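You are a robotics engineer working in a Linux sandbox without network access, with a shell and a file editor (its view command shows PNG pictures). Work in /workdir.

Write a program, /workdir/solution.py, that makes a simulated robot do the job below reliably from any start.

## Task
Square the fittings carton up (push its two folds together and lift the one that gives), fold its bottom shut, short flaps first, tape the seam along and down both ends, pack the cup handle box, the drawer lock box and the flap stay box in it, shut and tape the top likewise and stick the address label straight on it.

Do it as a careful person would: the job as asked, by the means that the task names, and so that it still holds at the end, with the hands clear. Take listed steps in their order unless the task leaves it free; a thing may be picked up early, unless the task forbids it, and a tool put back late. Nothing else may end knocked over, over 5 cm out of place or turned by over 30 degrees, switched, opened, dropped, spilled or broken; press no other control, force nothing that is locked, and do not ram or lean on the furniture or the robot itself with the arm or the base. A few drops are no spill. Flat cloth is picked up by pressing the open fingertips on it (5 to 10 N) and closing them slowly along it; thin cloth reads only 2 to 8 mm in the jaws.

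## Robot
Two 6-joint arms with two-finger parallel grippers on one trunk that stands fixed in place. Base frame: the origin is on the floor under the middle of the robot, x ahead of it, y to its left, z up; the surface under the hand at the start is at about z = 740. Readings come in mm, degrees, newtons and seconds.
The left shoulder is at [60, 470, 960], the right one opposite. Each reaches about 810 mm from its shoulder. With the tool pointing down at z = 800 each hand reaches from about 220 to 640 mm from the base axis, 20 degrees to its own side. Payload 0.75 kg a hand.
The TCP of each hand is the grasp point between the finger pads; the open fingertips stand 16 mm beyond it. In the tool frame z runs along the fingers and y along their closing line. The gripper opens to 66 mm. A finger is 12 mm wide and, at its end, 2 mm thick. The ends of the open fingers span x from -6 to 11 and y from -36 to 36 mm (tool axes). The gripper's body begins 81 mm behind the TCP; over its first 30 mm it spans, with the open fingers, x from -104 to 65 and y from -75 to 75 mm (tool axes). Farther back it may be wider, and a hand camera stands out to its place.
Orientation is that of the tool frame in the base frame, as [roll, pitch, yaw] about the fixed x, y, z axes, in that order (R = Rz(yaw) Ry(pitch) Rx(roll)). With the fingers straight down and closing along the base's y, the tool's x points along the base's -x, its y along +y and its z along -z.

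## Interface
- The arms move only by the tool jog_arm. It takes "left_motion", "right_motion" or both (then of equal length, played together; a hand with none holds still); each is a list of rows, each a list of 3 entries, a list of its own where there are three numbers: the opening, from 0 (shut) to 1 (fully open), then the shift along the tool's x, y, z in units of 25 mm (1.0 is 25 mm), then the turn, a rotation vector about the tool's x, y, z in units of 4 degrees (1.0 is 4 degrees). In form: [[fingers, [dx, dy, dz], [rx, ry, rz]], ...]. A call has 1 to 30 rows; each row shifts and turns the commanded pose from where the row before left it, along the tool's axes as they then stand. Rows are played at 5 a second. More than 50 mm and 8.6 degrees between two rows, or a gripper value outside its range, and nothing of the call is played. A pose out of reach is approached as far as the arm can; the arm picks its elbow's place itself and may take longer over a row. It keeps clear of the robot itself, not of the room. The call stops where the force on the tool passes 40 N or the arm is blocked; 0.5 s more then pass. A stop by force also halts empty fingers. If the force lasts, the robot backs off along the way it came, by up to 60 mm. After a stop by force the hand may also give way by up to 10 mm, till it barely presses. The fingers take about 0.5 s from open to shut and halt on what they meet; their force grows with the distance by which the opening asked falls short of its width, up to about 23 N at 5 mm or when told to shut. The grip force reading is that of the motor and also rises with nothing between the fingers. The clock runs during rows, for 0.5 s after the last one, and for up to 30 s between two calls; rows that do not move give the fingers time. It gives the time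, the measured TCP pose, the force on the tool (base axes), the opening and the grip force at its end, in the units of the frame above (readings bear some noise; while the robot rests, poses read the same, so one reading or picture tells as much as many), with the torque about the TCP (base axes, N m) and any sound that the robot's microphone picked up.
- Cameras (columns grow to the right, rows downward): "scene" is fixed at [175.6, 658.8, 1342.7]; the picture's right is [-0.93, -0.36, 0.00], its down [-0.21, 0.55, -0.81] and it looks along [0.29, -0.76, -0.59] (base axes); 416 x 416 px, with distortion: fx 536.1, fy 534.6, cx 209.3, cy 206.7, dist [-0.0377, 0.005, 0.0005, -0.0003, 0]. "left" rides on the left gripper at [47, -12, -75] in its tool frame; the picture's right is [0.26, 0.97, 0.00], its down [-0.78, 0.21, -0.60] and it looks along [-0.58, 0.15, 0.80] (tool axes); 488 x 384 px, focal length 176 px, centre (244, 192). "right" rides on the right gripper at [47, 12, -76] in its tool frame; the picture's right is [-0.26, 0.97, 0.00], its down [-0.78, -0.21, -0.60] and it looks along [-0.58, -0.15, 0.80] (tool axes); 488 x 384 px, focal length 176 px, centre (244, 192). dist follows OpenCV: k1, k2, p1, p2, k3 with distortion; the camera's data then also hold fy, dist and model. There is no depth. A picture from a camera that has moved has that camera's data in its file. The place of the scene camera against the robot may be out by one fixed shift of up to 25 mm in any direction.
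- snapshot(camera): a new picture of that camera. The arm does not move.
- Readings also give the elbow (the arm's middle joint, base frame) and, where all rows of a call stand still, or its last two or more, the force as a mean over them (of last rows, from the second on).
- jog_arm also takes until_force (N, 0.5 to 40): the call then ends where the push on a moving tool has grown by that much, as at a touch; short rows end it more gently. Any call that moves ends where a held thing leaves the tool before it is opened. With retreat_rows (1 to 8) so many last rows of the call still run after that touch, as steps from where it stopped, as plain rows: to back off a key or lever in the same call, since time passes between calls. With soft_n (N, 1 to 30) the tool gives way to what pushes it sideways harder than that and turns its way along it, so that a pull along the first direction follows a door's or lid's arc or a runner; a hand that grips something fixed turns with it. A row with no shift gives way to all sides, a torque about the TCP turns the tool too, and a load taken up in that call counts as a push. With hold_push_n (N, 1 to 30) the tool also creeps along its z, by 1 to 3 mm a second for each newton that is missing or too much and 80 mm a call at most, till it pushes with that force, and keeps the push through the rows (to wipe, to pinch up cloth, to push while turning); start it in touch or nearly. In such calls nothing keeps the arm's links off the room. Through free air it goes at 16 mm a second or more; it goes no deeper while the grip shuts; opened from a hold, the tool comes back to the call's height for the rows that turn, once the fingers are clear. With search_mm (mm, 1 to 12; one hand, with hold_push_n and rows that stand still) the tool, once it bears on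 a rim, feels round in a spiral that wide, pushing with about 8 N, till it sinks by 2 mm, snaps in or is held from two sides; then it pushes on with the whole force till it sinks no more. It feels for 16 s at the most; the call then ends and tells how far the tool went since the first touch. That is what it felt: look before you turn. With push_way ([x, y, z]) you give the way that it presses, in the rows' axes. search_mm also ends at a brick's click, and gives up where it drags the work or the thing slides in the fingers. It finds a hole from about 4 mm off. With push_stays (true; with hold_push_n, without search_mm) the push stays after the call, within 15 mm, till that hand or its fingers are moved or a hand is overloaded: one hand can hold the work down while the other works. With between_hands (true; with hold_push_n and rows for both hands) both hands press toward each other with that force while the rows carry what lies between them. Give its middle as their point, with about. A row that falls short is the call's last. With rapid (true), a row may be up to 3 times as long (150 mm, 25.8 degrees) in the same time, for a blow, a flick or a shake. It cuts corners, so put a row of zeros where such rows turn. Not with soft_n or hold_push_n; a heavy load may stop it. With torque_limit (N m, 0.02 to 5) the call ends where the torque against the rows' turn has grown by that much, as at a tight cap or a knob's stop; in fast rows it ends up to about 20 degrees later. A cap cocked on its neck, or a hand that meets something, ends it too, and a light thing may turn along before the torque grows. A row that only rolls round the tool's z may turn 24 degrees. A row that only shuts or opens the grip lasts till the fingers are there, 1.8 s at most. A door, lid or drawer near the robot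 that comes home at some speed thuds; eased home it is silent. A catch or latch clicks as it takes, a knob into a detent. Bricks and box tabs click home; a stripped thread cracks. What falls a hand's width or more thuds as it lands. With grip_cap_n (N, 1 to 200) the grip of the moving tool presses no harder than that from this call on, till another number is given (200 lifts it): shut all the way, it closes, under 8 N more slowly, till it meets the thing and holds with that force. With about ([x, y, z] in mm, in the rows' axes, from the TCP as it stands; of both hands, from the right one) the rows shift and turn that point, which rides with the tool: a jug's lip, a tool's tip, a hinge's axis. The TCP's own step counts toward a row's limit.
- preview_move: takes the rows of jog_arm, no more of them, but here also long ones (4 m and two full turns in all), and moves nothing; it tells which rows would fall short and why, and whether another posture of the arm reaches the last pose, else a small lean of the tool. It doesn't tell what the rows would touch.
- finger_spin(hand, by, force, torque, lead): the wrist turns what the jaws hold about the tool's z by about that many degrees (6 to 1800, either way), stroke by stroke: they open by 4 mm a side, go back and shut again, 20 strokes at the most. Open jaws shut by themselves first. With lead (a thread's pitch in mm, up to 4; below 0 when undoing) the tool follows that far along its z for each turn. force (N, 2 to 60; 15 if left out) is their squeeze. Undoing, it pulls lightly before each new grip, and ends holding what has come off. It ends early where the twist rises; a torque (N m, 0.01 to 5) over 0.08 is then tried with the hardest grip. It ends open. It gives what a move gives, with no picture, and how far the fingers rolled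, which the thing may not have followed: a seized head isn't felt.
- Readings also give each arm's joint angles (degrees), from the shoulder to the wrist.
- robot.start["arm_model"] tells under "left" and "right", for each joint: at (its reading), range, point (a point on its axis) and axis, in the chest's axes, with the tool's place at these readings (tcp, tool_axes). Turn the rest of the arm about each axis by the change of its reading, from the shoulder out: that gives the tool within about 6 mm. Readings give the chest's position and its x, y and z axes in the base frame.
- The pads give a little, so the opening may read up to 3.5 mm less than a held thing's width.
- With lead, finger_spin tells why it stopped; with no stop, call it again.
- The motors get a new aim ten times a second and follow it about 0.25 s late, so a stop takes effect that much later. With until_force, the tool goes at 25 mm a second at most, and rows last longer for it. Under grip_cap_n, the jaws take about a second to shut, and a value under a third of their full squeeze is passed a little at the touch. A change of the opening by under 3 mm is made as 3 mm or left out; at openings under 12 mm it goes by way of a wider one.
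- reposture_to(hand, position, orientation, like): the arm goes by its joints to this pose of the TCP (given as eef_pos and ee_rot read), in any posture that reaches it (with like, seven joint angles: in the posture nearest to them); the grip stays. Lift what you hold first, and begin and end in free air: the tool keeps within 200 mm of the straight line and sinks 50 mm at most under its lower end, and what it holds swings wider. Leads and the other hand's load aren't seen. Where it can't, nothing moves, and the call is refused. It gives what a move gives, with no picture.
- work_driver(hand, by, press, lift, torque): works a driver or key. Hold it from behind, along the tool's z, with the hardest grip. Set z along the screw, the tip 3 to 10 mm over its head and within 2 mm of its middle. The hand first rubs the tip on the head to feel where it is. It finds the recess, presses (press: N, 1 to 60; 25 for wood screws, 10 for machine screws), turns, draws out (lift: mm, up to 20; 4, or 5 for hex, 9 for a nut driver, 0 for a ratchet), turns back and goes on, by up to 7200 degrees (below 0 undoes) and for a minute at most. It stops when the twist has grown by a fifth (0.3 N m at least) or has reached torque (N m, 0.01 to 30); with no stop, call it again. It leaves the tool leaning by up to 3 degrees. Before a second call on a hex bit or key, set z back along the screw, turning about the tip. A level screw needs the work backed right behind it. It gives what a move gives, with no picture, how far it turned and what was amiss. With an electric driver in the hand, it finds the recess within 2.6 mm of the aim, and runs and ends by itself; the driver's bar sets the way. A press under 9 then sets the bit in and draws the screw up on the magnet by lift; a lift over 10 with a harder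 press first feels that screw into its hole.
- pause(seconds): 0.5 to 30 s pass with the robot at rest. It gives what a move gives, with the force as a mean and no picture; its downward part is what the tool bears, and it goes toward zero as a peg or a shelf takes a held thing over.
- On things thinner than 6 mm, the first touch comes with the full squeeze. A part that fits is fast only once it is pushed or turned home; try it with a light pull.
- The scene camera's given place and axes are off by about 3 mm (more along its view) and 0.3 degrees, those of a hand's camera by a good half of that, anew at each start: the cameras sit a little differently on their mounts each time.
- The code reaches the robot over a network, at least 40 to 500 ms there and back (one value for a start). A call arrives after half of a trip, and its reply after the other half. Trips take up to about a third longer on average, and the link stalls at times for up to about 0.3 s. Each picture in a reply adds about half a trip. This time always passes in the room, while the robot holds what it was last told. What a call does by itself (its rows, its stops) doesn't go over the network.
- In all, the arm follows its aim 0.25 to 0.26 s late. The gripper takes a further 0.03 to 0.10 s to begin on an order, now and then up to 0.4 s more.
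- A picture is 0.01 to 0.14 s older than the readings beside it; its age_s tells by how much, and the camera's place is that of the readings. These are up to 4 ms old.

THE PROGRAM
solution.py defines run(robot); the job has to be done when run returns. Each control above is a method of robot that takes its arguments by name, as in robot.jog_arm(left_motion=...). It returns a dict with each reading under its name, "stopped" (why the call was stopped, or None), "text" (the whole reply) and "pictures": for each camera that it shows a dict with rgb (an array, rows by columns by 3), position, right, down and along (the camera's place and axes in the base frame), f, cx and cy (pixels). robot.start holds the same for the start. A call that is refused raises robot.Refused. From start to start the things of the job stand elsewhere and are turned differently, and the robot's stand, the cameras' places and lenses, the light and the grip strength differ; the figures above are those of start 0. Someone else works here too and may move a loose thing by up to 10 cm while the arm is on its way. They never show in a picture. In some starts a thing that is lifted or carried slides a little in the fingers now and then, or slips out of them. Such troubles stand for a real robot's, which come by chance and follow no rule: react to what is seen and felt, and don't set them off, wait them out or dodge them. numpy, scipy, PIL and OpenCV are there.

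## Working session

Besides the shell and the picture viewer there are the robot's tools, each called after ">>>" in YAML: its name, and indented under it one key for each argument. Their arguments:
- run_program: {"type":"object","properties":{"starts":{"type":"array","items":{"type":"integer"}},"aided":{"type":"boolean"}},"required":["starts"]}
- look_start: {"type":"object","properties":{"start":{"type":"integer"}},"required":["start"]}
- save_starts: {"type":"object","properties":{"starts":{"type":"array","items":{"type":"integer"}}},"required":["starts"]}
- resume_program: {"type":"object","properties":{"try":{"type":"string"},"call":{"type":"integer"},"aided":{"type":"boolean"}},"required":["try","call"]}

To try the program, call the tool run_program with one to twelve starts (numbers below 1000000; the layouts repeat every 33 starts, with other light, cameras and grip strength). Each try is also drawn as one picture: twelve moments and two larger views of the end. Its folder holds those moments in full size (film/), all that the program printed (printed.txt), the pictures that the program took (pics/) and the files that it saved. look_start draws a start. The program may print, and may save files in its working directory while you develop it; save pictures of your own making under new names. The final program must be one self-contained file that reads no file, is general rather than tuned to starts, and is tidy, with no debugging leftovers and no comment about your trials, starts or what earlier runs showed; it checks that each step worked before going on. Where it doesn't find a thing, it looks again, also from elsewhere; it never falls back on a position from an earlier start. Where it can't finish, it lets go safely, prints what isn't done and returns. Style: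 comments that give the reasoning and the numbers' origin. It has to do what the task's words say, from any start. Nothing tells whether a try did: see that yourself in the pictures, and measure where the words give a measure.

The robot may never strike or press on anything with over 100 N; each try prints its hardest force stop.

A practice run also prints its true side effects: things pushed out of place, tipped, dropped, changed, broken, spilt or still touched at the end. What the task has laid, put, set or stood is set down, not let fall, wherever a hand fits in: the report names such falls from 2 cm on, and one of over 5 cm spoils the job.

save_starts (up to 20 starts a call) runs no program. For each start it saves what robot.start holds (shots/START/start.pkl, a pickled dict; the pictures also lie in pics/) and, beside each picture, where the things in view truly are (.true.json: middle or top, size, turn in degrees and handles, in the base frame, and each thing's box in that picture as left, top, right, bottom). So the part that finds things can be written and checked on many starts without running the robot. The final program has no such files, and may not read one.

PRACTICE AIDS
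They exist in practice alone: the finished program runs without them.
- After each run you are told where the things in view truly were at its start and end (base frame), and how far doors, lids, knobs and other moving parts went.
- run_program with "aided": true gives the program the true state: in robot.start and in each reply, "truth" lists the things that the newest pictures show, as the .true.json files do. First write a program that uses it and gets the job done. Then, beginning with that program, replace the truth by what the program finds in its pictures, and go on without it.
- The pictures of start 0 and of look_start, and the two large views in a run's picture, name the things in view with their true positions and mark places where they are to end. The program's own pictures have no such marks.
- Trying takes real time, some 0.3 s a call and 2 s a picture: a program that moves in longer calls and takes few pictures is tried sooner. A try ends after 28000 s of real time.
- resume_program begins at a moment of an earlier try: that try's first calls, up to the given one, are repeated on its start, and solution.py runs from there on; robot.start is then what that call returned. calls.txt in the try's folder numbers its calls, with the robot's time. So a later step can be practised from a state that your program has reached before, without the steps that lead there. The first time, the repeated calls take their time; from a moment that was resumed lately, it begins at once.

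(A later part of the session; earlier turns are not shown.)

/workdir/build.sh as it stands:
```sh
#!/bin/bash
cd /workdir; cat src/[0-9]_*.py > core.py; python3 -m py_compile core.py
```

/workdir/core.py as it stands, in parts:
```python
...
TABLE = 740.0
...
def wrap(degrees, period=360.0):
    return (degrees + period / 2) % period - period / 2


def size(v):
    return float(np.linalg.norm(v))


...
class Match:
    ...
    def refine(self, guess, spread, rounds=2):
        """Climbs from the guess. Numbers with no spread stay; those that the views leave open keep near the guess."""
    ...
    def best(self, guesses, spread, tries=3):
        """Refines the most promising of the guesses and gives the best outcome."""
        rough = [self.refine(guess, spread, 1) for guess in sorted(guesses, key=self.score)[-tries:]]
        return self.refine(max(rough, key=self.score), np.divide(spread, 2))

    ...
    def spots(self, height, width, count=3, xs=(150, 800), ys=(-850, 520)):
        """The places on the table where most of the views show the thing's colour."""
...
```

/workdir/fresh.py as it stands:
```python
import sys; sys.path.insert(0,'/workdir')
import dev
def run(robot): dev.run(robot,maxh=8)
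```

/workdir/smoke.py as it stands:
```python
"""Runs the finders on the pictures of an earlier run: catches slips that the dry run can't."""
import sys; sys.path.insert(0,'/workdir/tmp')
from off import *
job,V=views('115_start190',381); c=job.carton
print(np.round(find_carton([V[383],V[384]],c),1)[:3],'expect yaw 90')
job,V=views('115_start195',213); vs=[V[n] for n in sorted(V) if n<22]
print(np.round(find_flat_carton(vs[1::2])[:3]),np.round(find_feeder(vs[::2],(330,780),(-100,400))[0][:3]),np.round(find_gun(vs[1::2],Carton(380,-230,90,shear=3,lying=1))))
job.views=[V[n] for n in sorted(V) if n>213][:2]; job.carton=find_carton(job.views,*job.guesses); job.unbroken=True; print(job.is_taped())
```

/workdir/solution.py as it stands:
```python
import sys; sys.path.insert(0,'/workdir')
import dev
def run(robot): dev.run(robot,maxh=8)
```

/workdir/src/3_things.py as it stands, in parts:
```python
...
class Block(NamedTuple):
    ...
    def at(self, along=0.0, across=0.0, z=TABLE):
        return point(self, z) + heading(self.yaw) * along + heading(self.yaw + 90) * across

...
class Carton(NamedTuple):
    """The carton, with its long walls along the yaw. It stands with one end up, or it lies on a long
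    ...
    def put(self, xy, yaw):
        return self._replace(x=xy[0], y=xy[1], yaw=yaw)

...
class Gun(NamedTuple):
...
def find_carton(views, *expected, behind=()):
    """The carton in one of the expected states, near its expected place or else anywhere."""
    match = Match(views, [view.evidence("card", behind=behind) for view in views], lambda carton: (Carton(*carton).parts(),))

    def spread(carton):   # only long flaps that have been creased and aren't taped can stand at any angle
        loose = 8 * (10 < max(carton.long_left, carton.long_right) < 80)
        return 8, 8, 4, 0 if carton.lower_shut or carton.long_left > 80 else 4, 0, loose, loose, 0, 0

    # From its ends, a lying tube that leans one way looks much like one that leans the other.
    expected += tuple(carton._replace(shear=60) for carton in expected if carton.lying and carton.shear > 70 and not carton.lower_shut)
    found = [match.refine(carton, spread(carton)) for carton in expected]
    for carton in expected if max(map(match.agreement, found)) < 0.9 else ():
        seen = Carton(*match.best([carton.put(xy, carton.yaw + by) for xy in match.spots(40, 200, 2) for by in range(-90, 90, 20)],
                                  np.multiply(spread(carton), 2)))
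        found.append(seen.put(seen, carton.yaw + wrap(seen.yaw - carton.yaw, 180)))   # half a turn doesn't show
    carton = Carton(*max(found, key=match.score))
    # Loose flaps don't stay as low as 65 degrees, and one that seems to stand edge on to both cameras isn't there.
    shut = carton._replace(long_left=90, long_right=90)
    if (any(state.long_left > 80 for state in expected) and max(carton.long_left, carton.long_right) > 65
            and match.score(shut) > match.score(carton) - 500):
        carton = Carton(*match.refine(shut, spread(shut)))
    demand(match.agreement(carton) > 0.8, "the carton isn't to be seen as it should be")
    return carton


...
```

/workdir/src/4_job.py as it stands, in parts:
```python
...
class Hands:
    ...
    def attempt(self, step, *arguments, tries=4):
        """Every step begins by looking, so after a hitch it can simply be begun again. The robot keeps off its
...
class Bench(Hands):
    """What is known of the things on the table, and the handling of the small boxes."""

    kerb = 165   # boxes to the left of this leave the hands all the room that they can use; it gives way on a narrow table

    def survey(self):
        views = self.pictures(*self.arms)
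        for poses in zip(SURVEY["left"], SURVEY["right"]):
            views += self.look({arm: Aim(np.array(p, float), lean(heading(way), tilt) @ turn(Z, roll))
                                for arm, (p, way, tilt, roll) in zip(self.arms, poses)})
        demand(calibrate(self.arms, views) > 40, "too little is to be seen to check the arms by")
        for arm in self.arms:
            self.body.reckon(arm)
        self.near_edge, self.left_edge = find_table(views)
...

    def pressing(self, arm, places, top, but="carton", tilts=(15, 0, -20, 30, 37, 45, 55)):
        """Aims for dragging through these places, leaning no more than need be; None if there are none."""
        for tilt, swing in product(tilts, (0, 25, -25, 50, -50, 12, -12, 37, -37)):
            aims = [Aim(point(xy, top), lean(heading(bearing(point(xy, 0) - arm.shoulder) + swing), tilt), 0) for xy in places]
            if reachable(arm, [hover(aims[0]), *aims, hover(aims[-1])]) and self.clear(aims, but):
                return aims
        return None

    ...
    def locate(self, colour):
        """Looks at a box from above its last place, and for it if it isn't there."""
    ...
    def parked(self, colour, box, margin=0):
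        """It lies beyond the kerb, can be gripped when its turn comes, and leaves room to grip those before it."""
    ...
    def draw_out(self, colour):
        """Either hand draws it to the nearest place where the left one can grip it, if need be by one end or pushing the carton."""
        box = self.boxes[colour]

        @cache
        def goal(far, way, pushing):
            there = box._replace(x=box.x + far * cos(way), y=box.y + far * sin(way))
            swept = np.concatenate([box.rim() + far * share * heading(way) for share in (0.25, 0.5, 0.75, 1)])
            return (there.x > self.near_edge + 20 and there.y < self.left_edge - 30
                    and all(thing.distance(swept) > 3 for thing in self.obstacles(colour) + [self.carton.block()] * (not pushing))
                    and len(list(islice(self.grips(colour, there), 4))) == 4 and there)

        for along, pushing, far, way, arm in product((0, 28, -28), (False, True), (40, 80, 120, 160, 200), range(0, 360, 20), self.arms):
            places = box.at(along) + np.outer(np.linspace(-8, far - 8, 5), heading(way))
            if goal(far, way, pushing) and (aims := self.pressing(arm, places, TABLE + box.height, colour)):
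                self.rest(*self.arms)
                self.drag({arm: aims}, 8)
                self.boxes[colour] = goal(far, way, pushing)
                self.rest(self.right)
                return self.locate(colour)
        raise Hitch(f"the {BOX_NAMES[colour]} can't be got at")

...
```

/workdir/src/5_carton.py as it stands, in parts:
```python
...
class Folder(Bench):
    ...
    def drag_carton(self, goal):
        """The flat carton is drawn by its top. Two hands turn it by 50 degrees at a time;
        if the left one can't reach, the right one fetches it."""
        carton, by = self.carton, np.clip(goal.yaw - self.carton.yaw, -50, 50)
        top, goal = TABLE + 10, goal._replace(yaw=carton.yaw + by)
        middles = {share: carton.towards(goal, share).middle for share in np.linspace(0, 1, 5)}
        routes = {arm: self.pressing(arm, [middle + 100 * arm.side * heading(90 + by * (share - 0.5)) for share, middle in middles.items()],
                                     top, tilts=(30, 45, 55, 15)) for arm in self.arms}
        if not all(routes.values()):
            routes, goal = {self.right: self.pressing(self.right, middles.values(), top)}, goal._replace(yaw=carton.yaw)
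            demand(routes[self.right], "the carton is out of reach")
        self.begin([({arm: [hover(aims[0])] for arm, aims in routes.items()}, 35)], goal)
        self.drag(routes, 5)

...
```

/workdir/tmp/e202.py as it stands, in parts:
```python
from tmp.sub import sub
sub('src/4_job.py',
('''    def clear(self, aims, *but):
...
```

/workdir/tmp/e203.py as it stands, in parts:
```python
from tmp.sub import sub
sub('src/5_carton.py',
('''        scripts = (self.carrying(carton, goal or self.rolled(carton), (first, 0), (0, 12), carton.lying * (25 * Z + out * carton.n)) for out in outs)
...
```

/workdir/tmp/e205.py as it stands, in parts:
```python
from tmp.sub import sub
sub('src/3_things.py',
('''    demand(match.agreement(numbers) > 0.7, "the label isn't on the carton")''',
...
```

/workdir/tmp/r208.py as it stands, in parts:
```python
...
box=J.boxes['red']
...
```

```bash
cd /workdir; grep -n "find_carton\|STEP\|HITCH\|CP " runs/124_start236/log.txt | cut -c1-190 | tail -48 | head -34
```

```text
388:   find_carton [ 303.2 -139.8  141.    90.    88.    90.    90.     0.     0. ] agree 0.97 in[ 310 -137  911] -38 backB=90 backW=90 frontB=90 frontT=1 leftB=94 leftW=90 rightB=94 rightW=
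391:== STEP roll
399:== CP 400  t814
401:   find_carton [ 304.4 -158.4  107.2   90.    88.    90.    90.     0.     0. ] agree 0.98 in[ 313 -155  911] -71 backB=90 backW=90 frontB=90 frontT=1 leftB=94 leftW=90 rightB=93 rightW=
402:== STEP roll
410:== CP 411  t829
412:   find_carton [ 301.4 -174.5   91.8   90.    88.    90.    90.     0.     0. ] agree 0.98 in[ 311 -173  911] -87 backB=90 backW=90 frontB=90 frontT=1 leftB=94 leftW=90 rightB=93 rightW=
413:== STEP roll
423:== CP 425  t852
425:   find_carton [ 301.  -174.4   88.7   90.     0.     0.     0.     1.     1. ] agree 0.98 in[ 265 -172  818] -90 backB=90 backT=1 backW=90 frontB=90 leftB=93 leftW=90 rightW=90
426:== STEP roll
435:== CP 437  t879
437:   find_carton [ 333.1 -301.2   96.6   90.     0.     0.     0.     1.     1. ] agree 0.97 in[ 299 -305  818] -82 backB=90 backT=1 backW=90 frontB=90 leftB=93 leftW=90 rightW=90
438:== STEP roll
447:== CP 449  t902
449:   find_carton [ 333.5 -300.    89.8   90.     0.     0.     0.     0.     1. ] agree 0.98 in[ 345 -297  748] -89 backB=90 backT=1 backW=90 leftB=92 leftW=90 rightW=90
450:== STEP pack
461:== CP 462  t927
463:   find_carton [ 294.5 -300.1   89.    90.     0.     0.     0.     0.     1. ] agree 0.98 in[ 306 -297  748] -89 backB=90 backT=-1 backW=90 frontB=90 leftB=92 leftW=90 rightW=90
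464:== STEP pack
475:== CP 475  t957
477:   find_carton [294.7 -22.  -90.2  90.    0.    0.    0.    0.    1. ] agree 0.99 in[301 -19 748] -89 backW=90 frontB=90 leftB=91 leftW=90 rightB=91 rightW=90
478:== STEP pack
480:== HITCH Hitch("the right hand can't work at [372. -22. 964.]")
487:== CP 485  t982
489:   find_carton [294.7 -21.9 -90.2  90.    0.    0.    0.    0.    1. ] agree 0.99 in[301 -19 748] -89 backB=90 backW=90 leftB=91 leftW=90 rightB=91 rightW=90
490:== STEP pack
492:== HITCH Hitch("the right hand can't work at [372. -22. 964.]")
499:== CP 495  t1007
501:   find_carton [294.8 -21.7 -90.2  90.    0.    0.    0.    0.    1. ] agree 0.99 in[301 -19 748] -89 backW=90 frontB=90 leftB=91 leftW=90 rightB=91 rightW=90
502:== STEP pack
504:== HITCH Hitch("the right hand can't work at [372. -22. 964.]")
511:== CP 505  t1032
513:   find_carton [294.7 -21.9 -90.3  90.    0.    0.    0.    0.    1. ] agree 0.99 in[301 -19 748] -89 backB=90 backW=90 leftB=91 leftW=90 rightB=91 rightW=90
```

```bash
cd /workdir; grep -n "find_box\|STEP\|HITCH\|CP \|find_table\|find_feeder" runs/124_start269/log.txt | cut -c1-170 | head -60
```

```text
8:   find_table [200. 365.] 
13:   find_feeder [[471.5  12.8  -5.9 118.  120.   75. ]
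17:   find_box [222.1  37.   96.9  90.   45.   35. ] agree 0.96 red true [228.0, 40.0, 757.0] -82.0 0
18:   find_box [336.4 -13.2 103.4  85.   52.   40. ] agree 0.96 blue true [341.0, -8.0, 760.0] 105.0 0
19:   find_box [392.2 191.6 200.3 100.   55.   42. ] agree 0.93 green true [393.0, 197.0, 761.0] 21.0 0
21:   find_box [392.2 191.6 199.9 100.   55.   42. ] agree 0.95 green true [393.0, 197.0, 761.0] 21.0 0
24:   find_box [391.7 191.9 199.5 100.   55.   42. ] agree 0.98 green true [393.0, 197.0, 761.0] 21.0 0
29:== HITCH Hitch("the cup handle box isn't in the jaws")
38:   find_box [398.3 274.6  21.9 100.   55.   42. ] agree 0.96 green true [398.0, 280.0, 761.0] 23.0 0
40:   find_box [223.2  36.4  96.6  90.   45.   35. ] agree 0.93 red true [228.0, 40.0, 757.0] -82.0 0
57:   find_box [222.2  37.   96.2  90.   45.   35. ] agree 0.91 red true [228.0, 40.0, 757.0] -82.0 0
73:   find_box [222.6  36.8  96.6  90.   45.   35. ] agree 0.90 red true [228.0, 40.0, 757.0] -82.0 0
89:   find_box [222.   37.   97.3  90.   45.   35. ] agree 0.91 red true [228.0, 40.0, 757.0] -82.0 0
105:   find_box [222.   37.3  96.7  90.   45.   35. ] agree 0.91 red true [228.0, 40.0, 757.0] -82.0 0
122:   find_box [221.9  36.8  96.4  90.   45.   35. ] agree 0.90 red true [228.0, 40.0, 757.0] -82.0 0
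123:== HITCH Hitch('the flap stay box is still in the way')
132:   find_box [223.1  36.3  96.3  90.   45.   35. ] agree 0.93 red true [228.0, 40.0, 757.0] -82.0 0
148:   find_box [222.2  36.6  95.7  90.   45.   35. ] agree 0.91 red true [228.0, 40.0, 757.0] -82.0 0
165:   find_box [222.1  36.4  96.3  90.   45.   35. ] agree 0.91 red true [228.0, 40.0, 757.0] -82.0 0
181:   find_box [221.9  36.9  96.6  90.   45.   35. ] agree 0.91 red true [228.0, 40.0, 757.0] -82.0 0
197:   find_box [222.1  36.4  96.2  90.   45.   35. ] agree 0.91 red true [228.0, 40.0, 757.0] -82.0 0
214:   find_box [222.3  36.7  96.3  90.   45.   35. ] agree 0.91 red true [228.0, 40.0, 757.0] -82.0 0
215:== HITCH Hitch('the flap stay box is still in the way')
224:   find_box [222.8  36.6  95.8  90.   45.   35. ] agree 0.93 red true [228.0, 40.0, 757.0] -82.0 0
240:   find_box [222.1  36.7  96.   90.   45.   35. ] agree 0.91 red true [228.0, 40.0, 757.0] -82.0 0
257:   find_box [222.1  36.7  96.9  90.   45.   35. ] agree 0.90 red true [228.0, 40.0, 757.0] -82.0 0
274:   find_box [222.3  37.   95.4  90.   45.   35. ] agree 0.91 red true [228.0, 40.0, 757.0] -82.0 0
290:   find_box [222.1  36.6  96.8  90.   45.   35. ] agree 0.91 red true [228.0, 40.0, 757.0] -82.0 0
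306:   find_box [222.5  36.8  96.2  90.   45.   35. ] agree 0.91 red true [228.0, 40.0, 757.0] -82.0 0
307:== HITCH Hitch('the flap stay box is still in the way')
316:   find_box [222.4  36.9  95.7  90.   45.   35. ] agree 0.93 red true [228.0, 40.0, 757.0] -82.0 0
332:   find_box [221.7  37.   96.8  90.   45.   35. ] agree 0.90 red true [228.0, 40.0, 757.0] -82.0 0
347:   find_box [221.8  36.7  95.9  90.   45.   35. ] agree 0.91 red true [228.0, 40.0, 757.0] -82.0 0
363:   find_box [221.8  36.7  96.3  90.   45.   35. ] agree 0.91 red true [228.0, 40.0, 757.0] -82.0 0
379:   find_box [222.3  36.9  96.8  90.   45.   35. ] agree 0.90 red true [228.0, 40.0, 757.0] -82.0 0
395:   find_box [221.7  36.8  95.8  90.   45.   35. ] agree 0.90 red true [228.0, 40.0, 757.0] -82.0 0
396:== HITCH Hitch('the flap stay box is still in the way')
405:   find_box [336.7 -13.  103.1  85.   52.   40. ] agree 0.95 blue true [341.0, -8.0, 760.0] 105.0 0
408:   find_box [336.1 -13.2 103.4  85.   52.   40. ] agree 0.97 blue true [341.0, -8.0, 760.0] 105.0 0
417:   find_box [257.9 214.2  90.5  85.   52.   40. ] agree 0.98 blue true [259.0, 219.0, 760.0] 92.0 0
436:   find_box [295.9 211.3  95.7  85.   52.   40. ] agree 0.96 blue true [297.0, 216.0, 760.0] 97.0 0
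457:== CP 452  t775
460:== STEP square
473:== CP 467  t809
476:== STEP square
489:== CP 483  t838
492:== STEP square
505:== CP 498  t869
508:== STEP square
520:== CP 512  t902
523:== STEP square
537:== CP 528  t936
540:== STEP square
562:== CP 553  t991
565:== STEP square
576:== CP 567  t1018
579:== STEP square
593:== CP 583  t1050
596:== STEP square
609:== CP 598  t1084
```

```bash
cd /workdir; sed -n 38,58p runs/124_start269/log.txt | cut -c1-170; echo; sed -n 8,75p runs/124_start236/log.txt | cut -c1-150 | grep -v "^#" ; sed -n 460,470p runs/124_start236/log.txt | cut -c1-150
```

```text
   find_box [398.3 274.6  21.9 100.   55.   42. ] agree 0.96 green true [398.0, 280.0, 761.0] 23.0 0
#39 t74 l [217  49 931] e[-1  0  2] F[-1  4 -1] o66
   find_box [223.2  36.4  96.6  90.   45.   35. ] agree 0.93 red true [228.0, 40.0, 757.0] -82.0 0
#41 t76 l [ 217   49 1010] e[0 1 2] F[ 1 -1 -2] o66
#42 t78 r [ 310 -450 1010] e[-2  1  0] F[ 0  0 -1] o66
#43 t81 l [ 310  330 1000] e[-2  0  0] F[ 2 -1  0] o66 | r [ 310 -450 1000] e[-1  1  1] F[ 0 -1  2] o66
#44 t85 l [234  60 865] e[ 1 -1  2] F[-2  1  1] o0
#45 t87 l [217  31 800] e[ 2 -1  2] F[-1  2  1] o0
#46 t88 l [217  31 784] e[ 0 -1  1] F[-1  2  1] o0
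#47 t89 l [217  31 782] e[0 0 0] F[-1  2  2] o0
#48 t90 l [217  31 781] e[ 0 -1  2] F[-1  2  2] o0
#49 t92 l [217  31 780] e[ 1 -2  3] F[-1  3  5] o0
#50 t93 l [217  31 778] e[ 2 -3  5] F[-1  2  5] o0
#51 t94 l [217  31 776] e[ 2 -4  6] F[-2  1  7] o0
#52 t96 l [278  83 776] e[ 1  5 -5] F[ 2 -1 -2] o0
#53 t98 l [290 113 866] e[-4 -1  0] F[ 2 -2 -2] o0
#54 t100 r [ 310 -450 1010] e[-2  1  0] F[ 0  0 -3] o66
#55 t101 r [ 310 -450 1000] e[-2  1  0] F[2 0 1] o66
#56 t104 l [278  99 931] e[-3  2 -1] F[-2  3 -1] o66
   find_box [222.2  37.   96.2  90.   45.   35. ] agree 0.91 red true [228.0, 40.0, 757.0] -82.0 0
#58 t106 l [ 278   99 1010] e[-2  2 -1] F[ 0  0 -2] o66

   find_table [205. 365.] 
   label_seen 1.0 agree 0.53 true [450.0, 22.0, 815.0] -95.0 0
   label_seen 1.0 agree 0.16 true [450.0, 22.0, 815.0] -95.0 0
   label_seen 1.0 agree 0.80 true [450.0, 22.0, 815.0] -95.0 0
   label_seen 1.0 agree 0.80 true [450.0, 22.0, 815.0] -95.0 0
   find_feeder [[472.2  13.2  -5.8 118.  120.   75. ]
 [446.4  15.8  -5.8 114.   76.   75.5]] agree 0.80 true [476.0, 20.0, 777.0] -95.0 0
   find_carton [ 395.7 -272.7   88.4    1.7    0.     0.     0.     1.     0. ] agree 0.99 in[ 360 -193  818] -90 backW=178 leftW=2
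   find_gun [ 301.7 -596.1   10.1    0. ] agree 0.95 true [318.0, -592.0, 769.0] 11.0 0
   find_box [222.2  37.8  97.   90.   45.   35. ] agree 0.95 red true [228.0, 40.0, 757.0] -82.0 0
   find_box [336.7 -12.2 103.4  85.   52.   40. ] agree 0.94 blue true [341.0, -8.0, 760.0] 105.0 0
   find_box [392.5 192.2  19.9 100.   55.   42. ] agree 0.93 green true [394.0, 197.0, 761.0] 21.0 0
   find_box [392.1 191.7  19.5 100.   55.   42. ] agree 0.95 green true [394.0, 197.0, 761.0] 21.0 0
   find_box [400.1 132.1  20.8 100.   55.   42. ] agree 0.97 green true [403.0, 137.0, 761.0] 22.0 0
== HITCH Hitch('the cup handle box has been moved')
   find_box [402.2 128.1  21.  100.   55.   42. ] agree 0.95 green true [404.0, 133.0, 761.0] 22.0 0
   find_box [402.  128.1  21.  100.   55.   42. ] agree 0.97 green true [404.0, 133.0, 761.0] 22.0 0
   find_box [261.  228.7  90.2 100.   55.   42. ] agree 0.97 green true [262.0, 230.0, 761.0] 91.0 0
   find_box [223.2  37.5  96.2  90.   45.   35. ] agree 0.92 red true [228.0, 40.0, 757.0] -82.0 0
   find_box [265.3 103.8 104.1  90.   45.   35. ] agree 0.94 red true [267.0, 107.0, 757.0] -74.0 0
   find_box [264.4 104.2 105.1  90.   45.   35. ] agree 0.96 red true [267.0, 107.0, 757.0] -74.0 0
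#462 t927 r [ 220 -300  958] e[-2  3  1] F[ 0  1 -2] o34
== CP 462  t927
#463 t931 l [ 297 -152  999] e[-4  4 -5] F[-2  4  0] o66 | r [ 297 -420 1023] e[-1  1  0] F[-3  1  0] o66
   find_carton [ 294.5 -300.1   89.    90.     0.     0.     0.     0.     1. ] agree 0.98 in[ 306 -297  748] -89 backB=90 backT=-1 backW=90 frontB=90
== STEP pack
#466 t938 l [ 297 -152 1010] e[-5  3 -9] F[ 0  1 -2] o66
#467 t942 l [ 310  330 1000] e[-11   3  -1] F[ 3 -1  0] o66
#468 t943 r [ 218 -299  964] e[-3  0  4] F[2 0 1] o40
#469 t945 r [ 218 -299  934] e[-4 -1  0] F[0 0 2] o40
   still_there 1.0 agree 1.00 [ 1.3 -6.1  1.6]
#471 t946 r [ 218 -299  888] e[ 1  1 -2] F[0 0 2] o40
```

```bash
cd /workdir; ls runs/124_start269/my | head -40 | tr '\n' ' '; cat tmp/r208.py; cat tmp/mcpark.py
```

```text
001_left.png 002_right.png 004_left.png 005_right.png 007_left.png 008_right.png 010_left.png 011_right.png 013_left.png 014_right.png 016_left.png 017_right.png 019_left.png 020_right.png 022_left.png 025_left.png 038_left.png 040_left.png 057_left.png 073_left.png 089_left.png 105_left.png 122_left.png 131_left.png 147_left.png 164_left.png 180_left.png 196_left.png 213_left.png 222_left.png 238_left.png 255_left.png 272_left.png 288_left.png 304_left.png 313_left.png 329_left.png 344_left.png 360_left.png 376_left.png import sys; sys.argv=['x']
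import dry2, core, numpy as np
from core import *
dry2.WORLD=w=dry2.world(208%33); print(w.edge,w.feeder,w.boxes,w.carton)
w.feeder=w.feeder._replace(x=654,y=299,yaw=35)
J=dry2.J=Job(dry2.Fake()); J.attempt(J.survey)
J.boxes['red']=J.boxes['red']._replace(x=684,y=163,yaw=-41)
box=J.boxes['red']
print(list(J.grips('red',box)))
for tilt in (15,0,30,45,55,65):
  for swing in (0,25,-25,50,-50):
    for arm in J.arms:
      aim=Aim(point(box.at(),TABLE+box.height),lean(heading(bearing(box.at()-arm.shoulder)+swing),tilt),0)
      print(arm.name,tilt,swing,reachable(arm,[aim.moved(Z*90),aim]),J.clear([aim],'red'),end=' | ')
    print()
try: J.draw_out('red'); print('ok',J.boxes['red'])
except Hitch as e: print(e)
"""python3 -m tmp.mcpark seed0 seed1 [layouts]: one box is shoved before it is parked"""
import sys; A=[int(a) for a in sys.argv[1:]]; sys.argv=['x']
import dry2, core, numpy as np, time, io, contextlib
from core import *
def wd(s): pass
Job.withdraw=wd
n=bad=0
for seed in range(A[0],A[1]):
  for k in A[2:] or range(33):
    dry2.SEED=10+seed; dry2.WORLD=w=dry2.world(k); r=w.r; dry2.NOTES.clear()
    J=dry2.J=Job(dry2.Fake()); J.attempt(J.survey)
    c=list(BOXES)[r.integers(3)]; blk=J.boxes[c]
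    for _ in range(200):
        d=heading(r.uniform(0,360))*r.uniform(70,100); b=blk._replace(x=blk.x+d[0],y=blk.y+d[1],yaw=blk.yaw+r.normal(0,5))
        if b.x>J.near_edge+25 and b.y<J.left_edge-25 and all(t.distance(b.rim())>3 for t in J.obstacles(c)+[J.carton.block()]): break
    else: continue
    J.boxes[c]=b; t=time.time(); out=io.StringIO()
    with contextlib.redirect_stdout(out): J.clear_the_way()
    n+=1; left=[c for c in J.boxes if not J.parked(c,J.boxes[c])]
    if left or dry2.NOTES:
        bad+=bool(left); print(seed,k,c,np.round(b[:3]),'feeder',np.round(J.feeder[:3]),'left',left,set(out.getvalue().splitlines()),[x[1] for x in dry2.NOTES],f'{time.time()-t:.0f}s',flush=True)
print(bad,'of',n)
```

```bash
cd /workdir; n=$(grep -n "find_box \[223.2  37.5" runs/124_start236/log.txt | cut -d: -f1); sed -n "$n,$((n+20))p" runs/124_start236/log.txt | cut -c1-130; grep -n "def pressing" -A10 tmp/cand_A.py; grep -n "def draw_out" -A24 tmp/cand_A.py; cat dry2.py | head -90
```

```text
   find_box [223.2  37.5  96.2  90.   45.   35. ] agree 0.92 red true [228.0, 40.0, 757.0] -82.0 0
#49 t85 l [ 218   50 1010] e[0 2 1] F[ 0  0 -2] o66
#50 t86 r [ 310 -450 1010] e[-3  1  3] F[-2  0 -2] o66
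#51 t90 l [ 310  330 1000] e[0 3 0] F[ 2 -1  0] o66 | r [ 310 -450 1000] e[-1  1  3] F[1 0 1] o66
#52 t92 l [232  26 865] e[ 1  0 -1] F[-1  4  0] o0
#53 t94 l [219  31 800] e[ 1  0 -1] F[0 0 2] o0
#54 t95 l [219  31 784] e[-2  3 -1] F[-1  2  2] o0
#55 t96 l [219  31 782] e[-3  3 -2] F[-2  4  1] o0
#56 t97 l [219  31 781] e[-3  3 -1] F[-1  2  1] o0
#57 t98 l [219  31 779] e[-2  2  0] F[-2  1  1] o0
#58 t99 l [219  31 778] e[-1  2  1] F[-2  1  2] o0
#59 t100 l [219  31 776] e[-1  2  1] F[-1  2  2] o0
#60 t101 l [219  31 775] e[-1  2  1] F[0 3 1] o0
#61 t102 l [219  31 773] e[-1  2  2] F[-2  3  3] o0
#62 t104 l [219  31 772] e[-1  1  4] F[-3  6  5] o0
#63 t104 l [219  31 770] e[-1  1  5] F[-2  4  8] o0
#64 t107 l [259 100 770] e[ 0 -2  5] F[ 0 -6  8] o0
#65 t109 l [273  97 860] e[-1 -2  5] F[ 0  0 -3] o0
#66 t110 r [ 310 -450 1010] e[-1  1  2] F[-1 -1 -2] o66
#67 t111 r [ 310 -450 1000] e[-1  1  3] F[0 0 2] o66
#68 t114 l [257 118 931] e[1 0 1] F[ 2 -3  0] o66
1109:    def pressing(self, arm, places, top, but="carton", tilts=(15, 0, -20, 30, 45, 55)):
1110-        """Aims for dragging through these places, leaning no more than need be; None if there are none."""
1111-        for tilt, swing in product(tilts, (0, 25, -25, 50, -50)):
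1112-            aims = [Aim(point(xy, top), lean(heading(bearing(point(xy, 0) - arm.shoulder) + swing), tilt), 0) for xy in places]
1113-            if reachable(arm, [aims[0].moved(Z * 90), *aims, aims[-1].moved(Z * 90)]) and self.clear(aims, but):
1114-                return aims
1115-        return None
1116-
1117-    # ---- boxes
1118-
1119-    def grip_on(self, box, way, offset, tilt=0, slack=20):
1210:    def draw_out(self, colour):
1211-        """Either hand draws it to the nearest place where the left one can grip it, if need be pushing the carton."""
1212-        box = self.boxes[colour]
1213-        for avoided, far, way, arm in product(([self.carton.block()], []), (40, 80, 120, 160), range(0, 360, 20), self.arms):
1214-            places = np.linspace(box.at(), box.at() + far * heading(way), 5)
1215-            goal, swept = box._replace(x=places[-1, 0], y=places[-1, 1]), np.concatenate([box.rim() + place - box.at() for place in places[1:]])
1216-            if (goal.x > self.near_edge + 20 and goal.y < self.left_edge - 30
1217-                    and all(thing.distance(swept) > 3 for thing in self.obstacles(colour) + avoided)
1218-                    and len(list(islice(self.grips(colour, goal), 4))) == 4
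1219-                    and (aims := self.pressing(arm, places - 8 * heading(way), TABLE + box.height, colour))):
1220-                self.rest(*self.arms)
1221-                self.drag({arm: aims}, 8)
1222-                self.boxes[colour] = goal
1223-                self.rest(self.right)
1224-                return self.locate(colour)
1225-        raise Hitch(f"the {BOX_NAMES[colour]} can't be got at")
1226-
1227-    def clear_the_way(self):
1228-        for colour in sorted(self.boxes, key=lambda colour: size(self.boxes[colour].at() - (250, 300, TABLE))):
1229-            if not self.parked(colour, self.boxes[colour]):
1230-                with suppress(Hitch):   # then the work on the carton has to go round it
1231-                    self.attempt(self.park, colour)
1232-
1233-
1234-TOUCH = 746.0   # leaning fingertips touch the table at this height
"""kinematic dry run of core.py on the true layouts: python3 dry2.py [-v] layouts..."""
import sys,pickle,time,traceback
sys.path.insert(0,'/workdir')
import numpy as np, core
from core import *
np.set_printoptions(precision=0,suppress=True,linewidth=200)
LAY=pickle.load(open('/workdir/tmp/lay2.pkl','rb'))
EDGE={15:228,29:240,13:268,20:268,25:268,10:315}
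V='-v' in sys.argv
REAL=pickle.load(open('/workdir/tmp/edges.pkl','rb'))
import os; SEED=int(os.environ.get('SEED',0))
class W: pass
def world(k):
    e,T=LAY[k]; w=W(); w.edge=REAL[k][-1] if k in REAL else (EDGE.get(k,215),max(e[1],276))
    f=T.get('label feeder') or dict(centre=np.add(T['address label']['centre'],26*heading(T['address label']['yaw']+90)),yaw=T['address label']['yaw']); w.feeder=Block(*f['centre'][:2],wrap(f['yaw']+90,180),118,120,75)
    w.boxes={c:Block(*T[n]['centre'][:2],T[n]['yaw'],*BOXES[c]) for c,n in BOX_NAMES.items()}
    g=T.get('red tape gun'); w.gun=Gun(*g['handles'][0][:2],g['yaw']) if g else Gun(*({31:(345,-770,30),5:(330,-590,0),11:(370,-600,28),28:(360,-630,-15),8:(490,-600,-15)}.get(k) or [(340,-580,-7),(426,-561,0),(330,-682,15),(380,-620,5),(420,-680,-7)][k%5]))
    c=T['fittings carton']; u=heading(c['yaw']+180); w.carton=Carton(*(np.array(c['centre'])-75*u)[:2],(c['yaw']+180)%360,shear=3,lying=1)
    if SEED:
        r=np.random.default_rng(SEED*100+k); w.feeder=w.feeder._replace(x=w.feeder.x+r.normal(0,4),y=w.feeder.y+r.normal(0,4),yaw=w.feeder.yaw+r.normal(0,1.5))
        w.boxes={c:b._replace(x=b.x+r.normal(0,2),y=b.y+r.normal(0,2),yaw=b.yaw+r.normal(0,2)) for c,b in w.boxes.items()}; w.edge=(w.edge[0]+r.choice([-10,0,5]),w.edge[1]+r.choice([-15,0,10])); w.r=r
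    w.leaf=None
    for n,t in T.items():
        if 'leaflet' in n: w.leaf=t
    return w
class Fake:
    class Refused(Exception): pass
    start=pickle.load(open('/workdir/shots/0/start.pkl','rb'))
J=None; NOTES=[]; STEP=['']; FREE=[False]; STAT=dict(t=0,calls=0,pics=0)
def note(s):
    key=(STEP[0],s.split('@')[0])
    if key not in [n[0] for n in NOTES]: NOTES.append((key,f'   !! {STEP[0]}: {s}'))
def dense(aim):
    return hand([aim])
def check(free):
    if not hasattr(J,'feeder'): return
    P={a:dense(a.aim) for a in J.arms}
    for a in J.arms:
        if not a.moving: continue
        p=P[a]; body=p[-len(HAND):]; at=f'@{a.aim.p}'
        if body[:,2].min()<TABLE+3: note(f'{a.name} body table {at}')
        for name,b in [('plate',PLATE),('feeder',J.feeder),('label',J.obstacles()[1])]+[('gun',g) for g in J.gun.blocks() if not(a is J.right and STEP[0] in('tape','put_gun_back'))]+[(c,b) for c,b in J.boxes.items() if c!=getattr(J,'busy',None)]:
            if b.distance(p)<1 and not(name in('label','feeder') and STEP[0]=='address' and not free): note(f'{a.name} hits {name} {"free" if free else ""} {at}')
        if free:
            c=J.guesses[0] if J.guesses else J.carton
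            if c.block().distance(p)<2: note(f'{a.name} hits carton free {at}')
        room=a.room(a.q)
        if room<1: note(f'{a.name} room @{room:.0f} q{a.q} {a.aim.p}')
    d=np.linalg.norm(P[J.left][:,None]-P[J.right][None],axis=2).min()
    if d<22: note(f'hands close @{d:.0f} {J.left.aim.p} {J.right.aim.p}')
def play(s,rows,options):
    for a in s.arms: a.moving=a in rows[0][1]
    for leg,row in rows:
        for a,(aim,q) in row.items():
            if np.abs(q-a.q).max()>40: note(f'{a.name} joint jump @{a.q} {q}')
            a.aim,a.q=aim,q
        check(FREE[0])
    s.heard+='rip'; STAT['t']+=len(rows)*0.2+0.9; STAT['calls']+=1
def call(s,name,**k):
    a=s.left if k['hand']=='left' else s.right; q1=np.delete(k['like'],2); q0=a.q.copy(); aim=a.aim
    for b in s.arms: b.moving=b is a
    if V: print('      repost',a.name,q0,'->',q1)
    for t in np.linspace(0,1,15):
        q=q0+(q1-q0)*t; a.aim=Aim(*a.chain(q)[:2],aim.gap); a.q=q
        r=a.room; a.room=lambda q:99; check(True); del a.room
    a.aim,a.q=aim,q0; s.reply=dict(s.reply,stopped=None); STAT['t']+=3; STAT['calls']+=1; STAT['rep']=STAT.get('rep',0)+1
_enter=Body.enter
def enter(s,*a,**k):
    FREE[0]=True
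    try: return _enter(s,*a,**k)
    finally: FREE[0]=False
def picture(s,arm): STAT['pics']+=1; STAT['t']+=0.4
Body.play=play; Body.call=call; Body.enter=enter; Body.picture=picture; Body.trim=lambda s,*a:None
_pose=Body.pose
Body.gap=lambda s,a:a.aim.gap+(10 if HIGH==a.name and J.carton.lower_shut else 0) if STEP[0]=='fold_short_flaps' else a.aim.gap
import os; HIGH=os.environ.get('HIGH')
def bear(s,plan,force):
    if plan: s.move(plan)
    return dict.fromkeys(plan,0.)
Hands.bear=bear
Body.pose=lambda s,a:(a.aim.p,a.aim.R) if a.aim else _pose(s,a)
_stock=Body.take_stock
Body.take_stock=lambda s,*a:None if s.left.aim else _stock(s)
_reck=Body.reckon
Body.reckon=lambda s,a:None if a.aim else _reck(s,a)
_demand=demand
def dem(c,t):
    if not any(x in t for x in('jaws','left the fingers')): _demand(c,t)
core.demand=dem
def cal(arms,views):
```

```bash
cd /workdir; cat > tmp/e206.py <<'E'
from tmp.sub import sub
sub('src/3_things.py',
('''    # From its ends, a lying tube that leans one way looks much like one that leans the other.
''','''    def like(carton, seen):   # half a turn doesn't show
        return Carton(*seen).put(seen, carton.yaw + wrap(seen[2] - carton.yaw, 180))

    # From its ends, a lying tube that leans one way looks much like one that leans the other.
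'''),
('''    found = [match.refine(carton, spread(carton)) for carton in expected]
    for carton in expected if max(map(match.agreement, found)) < 0.9 else ():
        seen = Carton(*match.best([carton.put(xy, carton.yaw + by) for xy in match.spots(40, 200, 2) for by in range(-90, 90, 20)],
                                  np.multiply(spread(carton), 2)))
        found.append(seen.put(seen, carton.yaw + wrap(seen.yaw - carton.yaw, 180)))   # half a turn doesn't show
    carton = Carton(*max(found, key=match.score))
''','''    found = [like(carton, match.refine(carton, spread(carton))) for carton in expected]
    for carton in expected if max(map(match.agreement, found)) < 0.9 else ():
        anywhere = [carton.put(xy, carton.yaw + by) for xy in match.spots(40, 200, 2) for by in range(-90, 90, 20)]
        found.append(like(carton, match.best(anywhere, np.multiply(spread(carton), 2))))
    carton = max(found, key=match.score)
'''))
sub('src/4_job.py',
('''it gives way on a narrow table
''','''it gives way on a narrow table
    futile = ()  # the boxes that haven't followed the fingertips, each with the way in which it was drawn
'''),
('''    def pressing(self, arm, places, top, but="carton", tilts=(15, 0, -20, 30, 37, 45, 55)):''',
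 '''    def pressing(self, arm, places, top, tilts, but="carton"):'''),
('''        """Either hand draws it to the nearest place where the left one can grip it, if need be by one end or pushing the carton."""
''','''        """Either hand draws it to the nearest place where the left one can grip it, if need be by one end or pushing
        the carton. A hand that leans far is the last resort, for it bears on the edge of its fingers."""
'''),
('''        for along, pushing, far, way, arm in product((0, 28, -28), (False, True), (40, 80, 120, 160, 200), range(0, 360, 20), self.arms):
''','''        ways = [way for way in range(0, 360, 20) if (colour, way) not in self.futile]
        for tilts, along, pushing, far, way, arm in product(((15, 0, -20, 30), (37, 45, 55)), (0, 28, -28), (False, True),
                                                            (40, 80, 120, 160, 200), ways, self.arms):
'''),
('''self.pressing(arm, places, TABLE + box.height, colour)''','''self.pressing(arm, places, TABLE + box.height, tilts, colour)'''),
('''                return self.locate(colour)
        raise''','''                self.locate(colour)
                self.futile += ((colour, way),) * (size(self.boxes[colour].at() - box.at()) < 15)
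                return
        raise'''),
('''        for colour in sorted(self.boxes, key=lambda colour: size(self.boxes[colour].at() - (250, 300, TABLE))):
            if not self.parked(colour, self.boxes[colour]):
                with suppress(Hitch):   # then the work on the carton has to go round it
                    self.attempt(self.park, colour)
''','''        """A box that can't be got at may be free once the others are gone. If not, the work on the carton has to go round it."""
        for colour in 2 * sorted(self.boxes, key=lambda colour: size(self.boxes[colour].at() - (250, 300, TABLE))):
            if not self.parked(colour, self.boxes[colour]):
                with suppress(Hitch):
                    self.attempt(self.park, colour, tries=3)
'''))
sub('src/5_carton.py',
('''top, tilts=(30, 45, 55, 15)) for arm''','''top, (30, 45, 55, 15)) for arm'''),
('''            routes, goal = {self.right: self.pressing(self.right, middles.values(), top)}, goal._replace(yaw=carton.yaw)
''','''            routes = {self.right: self.pressing(self.right, middles.values(), top, (15, 0, -20, 30, 37, 45, 55))}
            goal = goal._replace(yaw=carton.yaw)
'''))
E
python3 -m tmp.e206; ./build.sh; python3 smoke.py; grep -n "pressing(" src/*.py dry2.py | cut -c1-200; for k in 5 10; do python3 dry2.py $k 2>&1 | tail -3; done; python3 tmp/r208.py 2>&1 | tail -1; sed -n 90,200p dry2.py
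```

```text
[363.5  -0.8  89.5] expect yaw 90
[ 380. -230.   90.] [531. 140.   0.] [ 313. -598.    9.    0.]
True
src/4_job.py:171:    def pressing(self, arm, places, top, tilts, but="carton"):
src/4_job.py:289:            if goal(far, way, pushing) and (aims := self.pressing(arm, places, TABLE + box.height, tilts, colour)):
src/5_carton.py:131:        routes = {arm: self.pressing(arm, [middle + 100 * arm.side * heading(90 + by * (share - 0.5)) for share, middle in middles.items()],
src/5_carton.py:134:            routes = {self.right: self.pressing(self.right, middles.values(), top, (15, 0, -20, 30, 37, 45, 55))}
5 ok {'t': 1221, 'calls': 455, 'pics': 146, 'rep': 15} cpu 14
   !! prepare: right hits gun  @[ 365. -590.  748.]
10 ok {'t': 1049, 'calls': 386, 'pics': 130, 'rep': 14} cpu 17
   !! prepare: right hits gun  @[ 375. -584.  748.]
ok Block(x=np.float64(622.7164445504818), y=np.float64(111.57699122507685), yaw=-41, length=90, width=45, height=35)
def cal(arms,views):
    if SEED>=10:
        for a in arms: a.offset=np.clip(WORLD.r.normal(0,1,6),-2,2)*[1,.3,.3,2.2,2,3]
    return 300
core.calibrate=cal
core.find_table=lambda v:WORLD.edge
core.find_feeder=lambda *a,**k:(WORLD.feeder,label_on(WORLD.feeder))
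core.find_box=lambda v,c,f,near=None,**k:near or J.boxes.get(c) or WORLD.boxes[c]
core.find_gun=lambda v,c,near=None:near or WORLD.gun
core.find_flat_carton=lambda v:WORLD.carton
core.find_carton=lambda v,*e,**k:e[0]
core.still_there=lambda *a:True
for extra in getattr(sys.modules.get('dryx') or __import__('dryx'),'PATCH'): extra(core,lambda:J)
def wrapstep(name):
    f=getattr(Job,name)
    def g(s,*a,**k):
        old=STEP[0]; STEP[0]=name
        if name in('park','take'): s.busy=a[0]
        if V: print('  ',name,*a,np.array(getattr(s,'carton',())),f"t{STAT['t']:.0f}")
        try: return f(s,*a,**k)
        finally: STEP[0]=old if name in('park','take','see') else name
    g.__name__=name; setattr(Job,name,g)
for n in 'prepare park take square roll true_up fold_short_flaps fold_long_flaps tape pack address put_gun_back'.split(): wrapstep(n)
_wd=Job.withdraw
LAST=[]
def wd(s): print('   last shove',*LAST); raise SystemExit
Job.withdraw=wd
if __name__=='__main__':
  for k in [int(a) for a in sys.argv[1:] if a!='-v'] or range(33):
    WORLD=world(k); NOTES.clear(); STEP[0]=''; STAT.update(t=0,calls=0,pics=0,rep=0); t0=time.time(); J=Job(Fake()); ok='ok'
    try: J.prepare(); J.finish()
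    except SystemExit: ok='FAILED'
    except Exception: ok='CRASH'; traceback.print_exc()
    print(k,ok,{a:round(b) for a,b in STAT.items()},f'cpu {time.time()-t0:.0f}')
    for n in NOTES: print(n[1])
```

```bash
cd /workdir; grep -n "HITCH" -B9 runs/124_start214/log.txt | cut -c1-170; grep -n "isn't to be seen in the jaws" -B7 -A3 runs/124_start279/log.txt | cut -c1-170; ls runs/124_start279/my | grep grasp; (timeout 500 python3 -m tmp.mcpark 0 6 5 15 10 2>&1 | cut -c1-250)
```

```text
108-#110 t195 l [331 -20 749] e[ 0 -1  0] F[-1  2  1] o66 | r [ 343 -420  749] e[0 1 0] F[-1  0  1] o66
109-#111 t196 l [331 -20 748] e[ 0 -1  1] F[-1  1  2] o66 | r [ 343 -420  748] e[1 1 0] F[-1  1  1] o66
110-#112 t198 l [331 -20 746] e[ 0 -1  0] F[0 2 2] o66 | r [ 343 -420  746] e[2 1 1] F[-2  0  2] o66
111-#113 t199 l [331 -20 744] e[ 1 -1  2] F[-3  6  6] o65 | r [ 343 -420  744] e[2 1 1] F[-3  1  4] o66
112-#114 t200 l [331 -20 756] e[ 1 -3  2] F[ 2 -2 -2] o66 | r [ 343 -420  755] e[6 0 1] F[ 2 -1 -3] o66
113-#115 t202 l [331 -20 749] e[ 0 -1 -1] F[-1  1  2] o66 | r [ 343 -420  748] e[3 0 1] F[0 0 2] o66
114-#116 t204 l [332 -44 748] e[6 6 2] F[-6 18 13] o66 | r [ 343 -396  747] e[  1 -10  -1] F[  2 -11   6] o66
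115-   STOP stopped in row 20 (right hand): the force on the tool passed its limit at 40 N (the readings are from after th
116-#117 t208 l [341 -37 749] e[0 0 0] F[-2  2  5] o66 | r [ 348 -397  807] e[0 0 0] F[-1 -2  1] o66
117:== HITCH Hitch('stopped in row 20 (right hand): the force on the tool passed its limit at 40 N (the readings are from after the stop); the commanded pose is now the m
580-#571 t1014 l [ 310  330 1000] e[0 2 0] F[ 2 -2  1] o66
581-#572 t1016 r [ 537 -239  982] e[2 3 9] F[ 1 -2 13] o23
582-   find_grasp FAILED [np.float64(0.7503632887189292)]
583-#575 t1025 r [ 487 -631  957] e[-2  4 -7] F[-6  1  0] o22
584-#576 t1030 r [ 456 -640  752] e[-8 15 -9] F[-3  1  6] o22
585-#577 t1032 r [ 456 -640  752] e[-8 15 -9] F[0 0 0] o66
586-#578 t1034 r [ 489 -630  861] e[ -6  11 -14] F[ 0  1 -1] o66
587:== HITCH Hitch("the tape gun isn't to be seen in the jaws")
588-#579 t1036 l [ 308  333 1000] e[-3  2 -3] F[ 2 -1  0] o66
589-#580 t1037 r [ 484 -620  847] e[1 0 0] F[0 0 0] o66
590-#581 t1039 l [ 308  333 1065] e[-2  2 -5] F[ 1  0 -2] o66
ov_269_grasp.jpg
ov_296_grasp.jpg
ov_569_grasp.jpg
ov_573_grasp.jpg
ov_620_grasp.jpg
ov_648_grasp.jpg
3 15 red [ 366. -174. -166.] feeder [481. 106.  -7.] left ['red'] {'park: there is no room for the flap stay box'} [] 2s
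1 of 18
```

```bash
cd /workdir; sed -n 570,582p runs/124_start279/log.txt | cut -c1-170; python3 - <<'E'
import cv2,numpy as np
a=cv2.imread('/workdir/runs/124_start279/my/ov_569_grasp.jpg'); b=cv2.imread('/workdir/runs/124_start279/my/ov_573_grasp.jpg')
cv2.imwrite('/workdir/tmp/a.png',np.hstack([a,b]))
E
```

```text
#560 t987 r [ 454 -640  751] e[ 1 -1  1] F[-1  1  1] o66
#561 t989 r [ 454 -640  751] e[ 2 -1  1] F[-2  1  2] o22
#562 t994 r [ 507 -625  927] e[-3  3 -6] F[-5  1 -6] o22
#564 t1001 r [ 467 -432  994] e[-7  0 -4] F[-2  0 -4] o22
#565 t1005 l [312 -81 912] e[-2  1 -1] F[0 4 0] o66
#566 t1007 r [ 543 -244  982] e[3 2 6] F[-3 -2  4] o25
#567 t1009 r [ 517 -223  982] e[11  1 14] F[ 4 -1  6] o23
   still_there 1.0 agree 0.94 [-3.2  3.3 -1.2]
   find_grasp FAILED [np.float64(0.7502300512685685)]
#570 t1011 l [ 312  -81 1010] e[ 0  1 -2] F[ 1  0 -2] o66
#571 t1014 l [ 310  330 1000] e[0 2 0] F[ 2 -2  1] o66
#572 t1016 r [ 537 -239  982] e[2 3 9] F[ 1 -2 13] o23
   find_grasp FAILED [np.float64(0.7503632887189292)]
```

View /workdir/tmp/a.png

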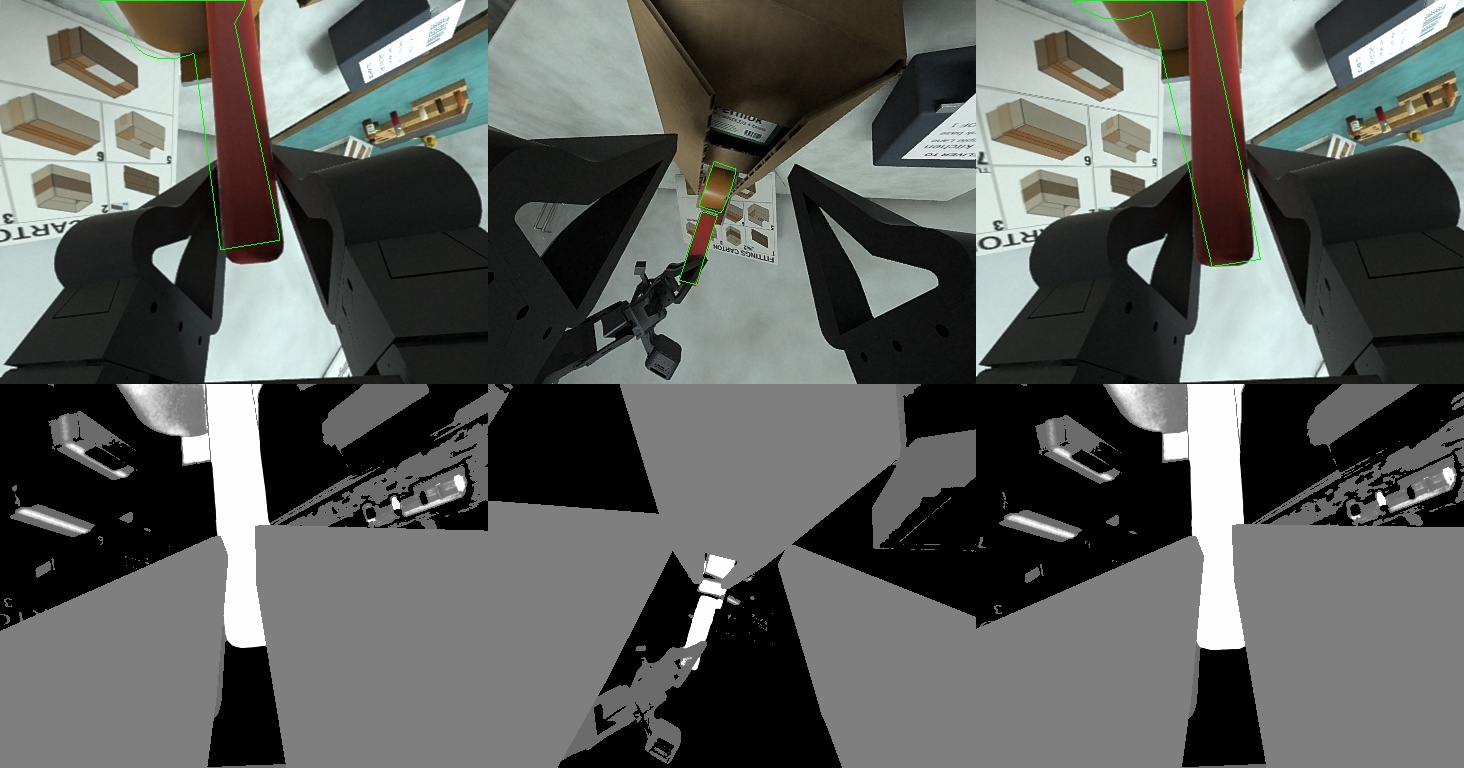

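```bash
cd /workdir; ./build.sh; cp fresh.py solution.py
```

```text
(no output)
```

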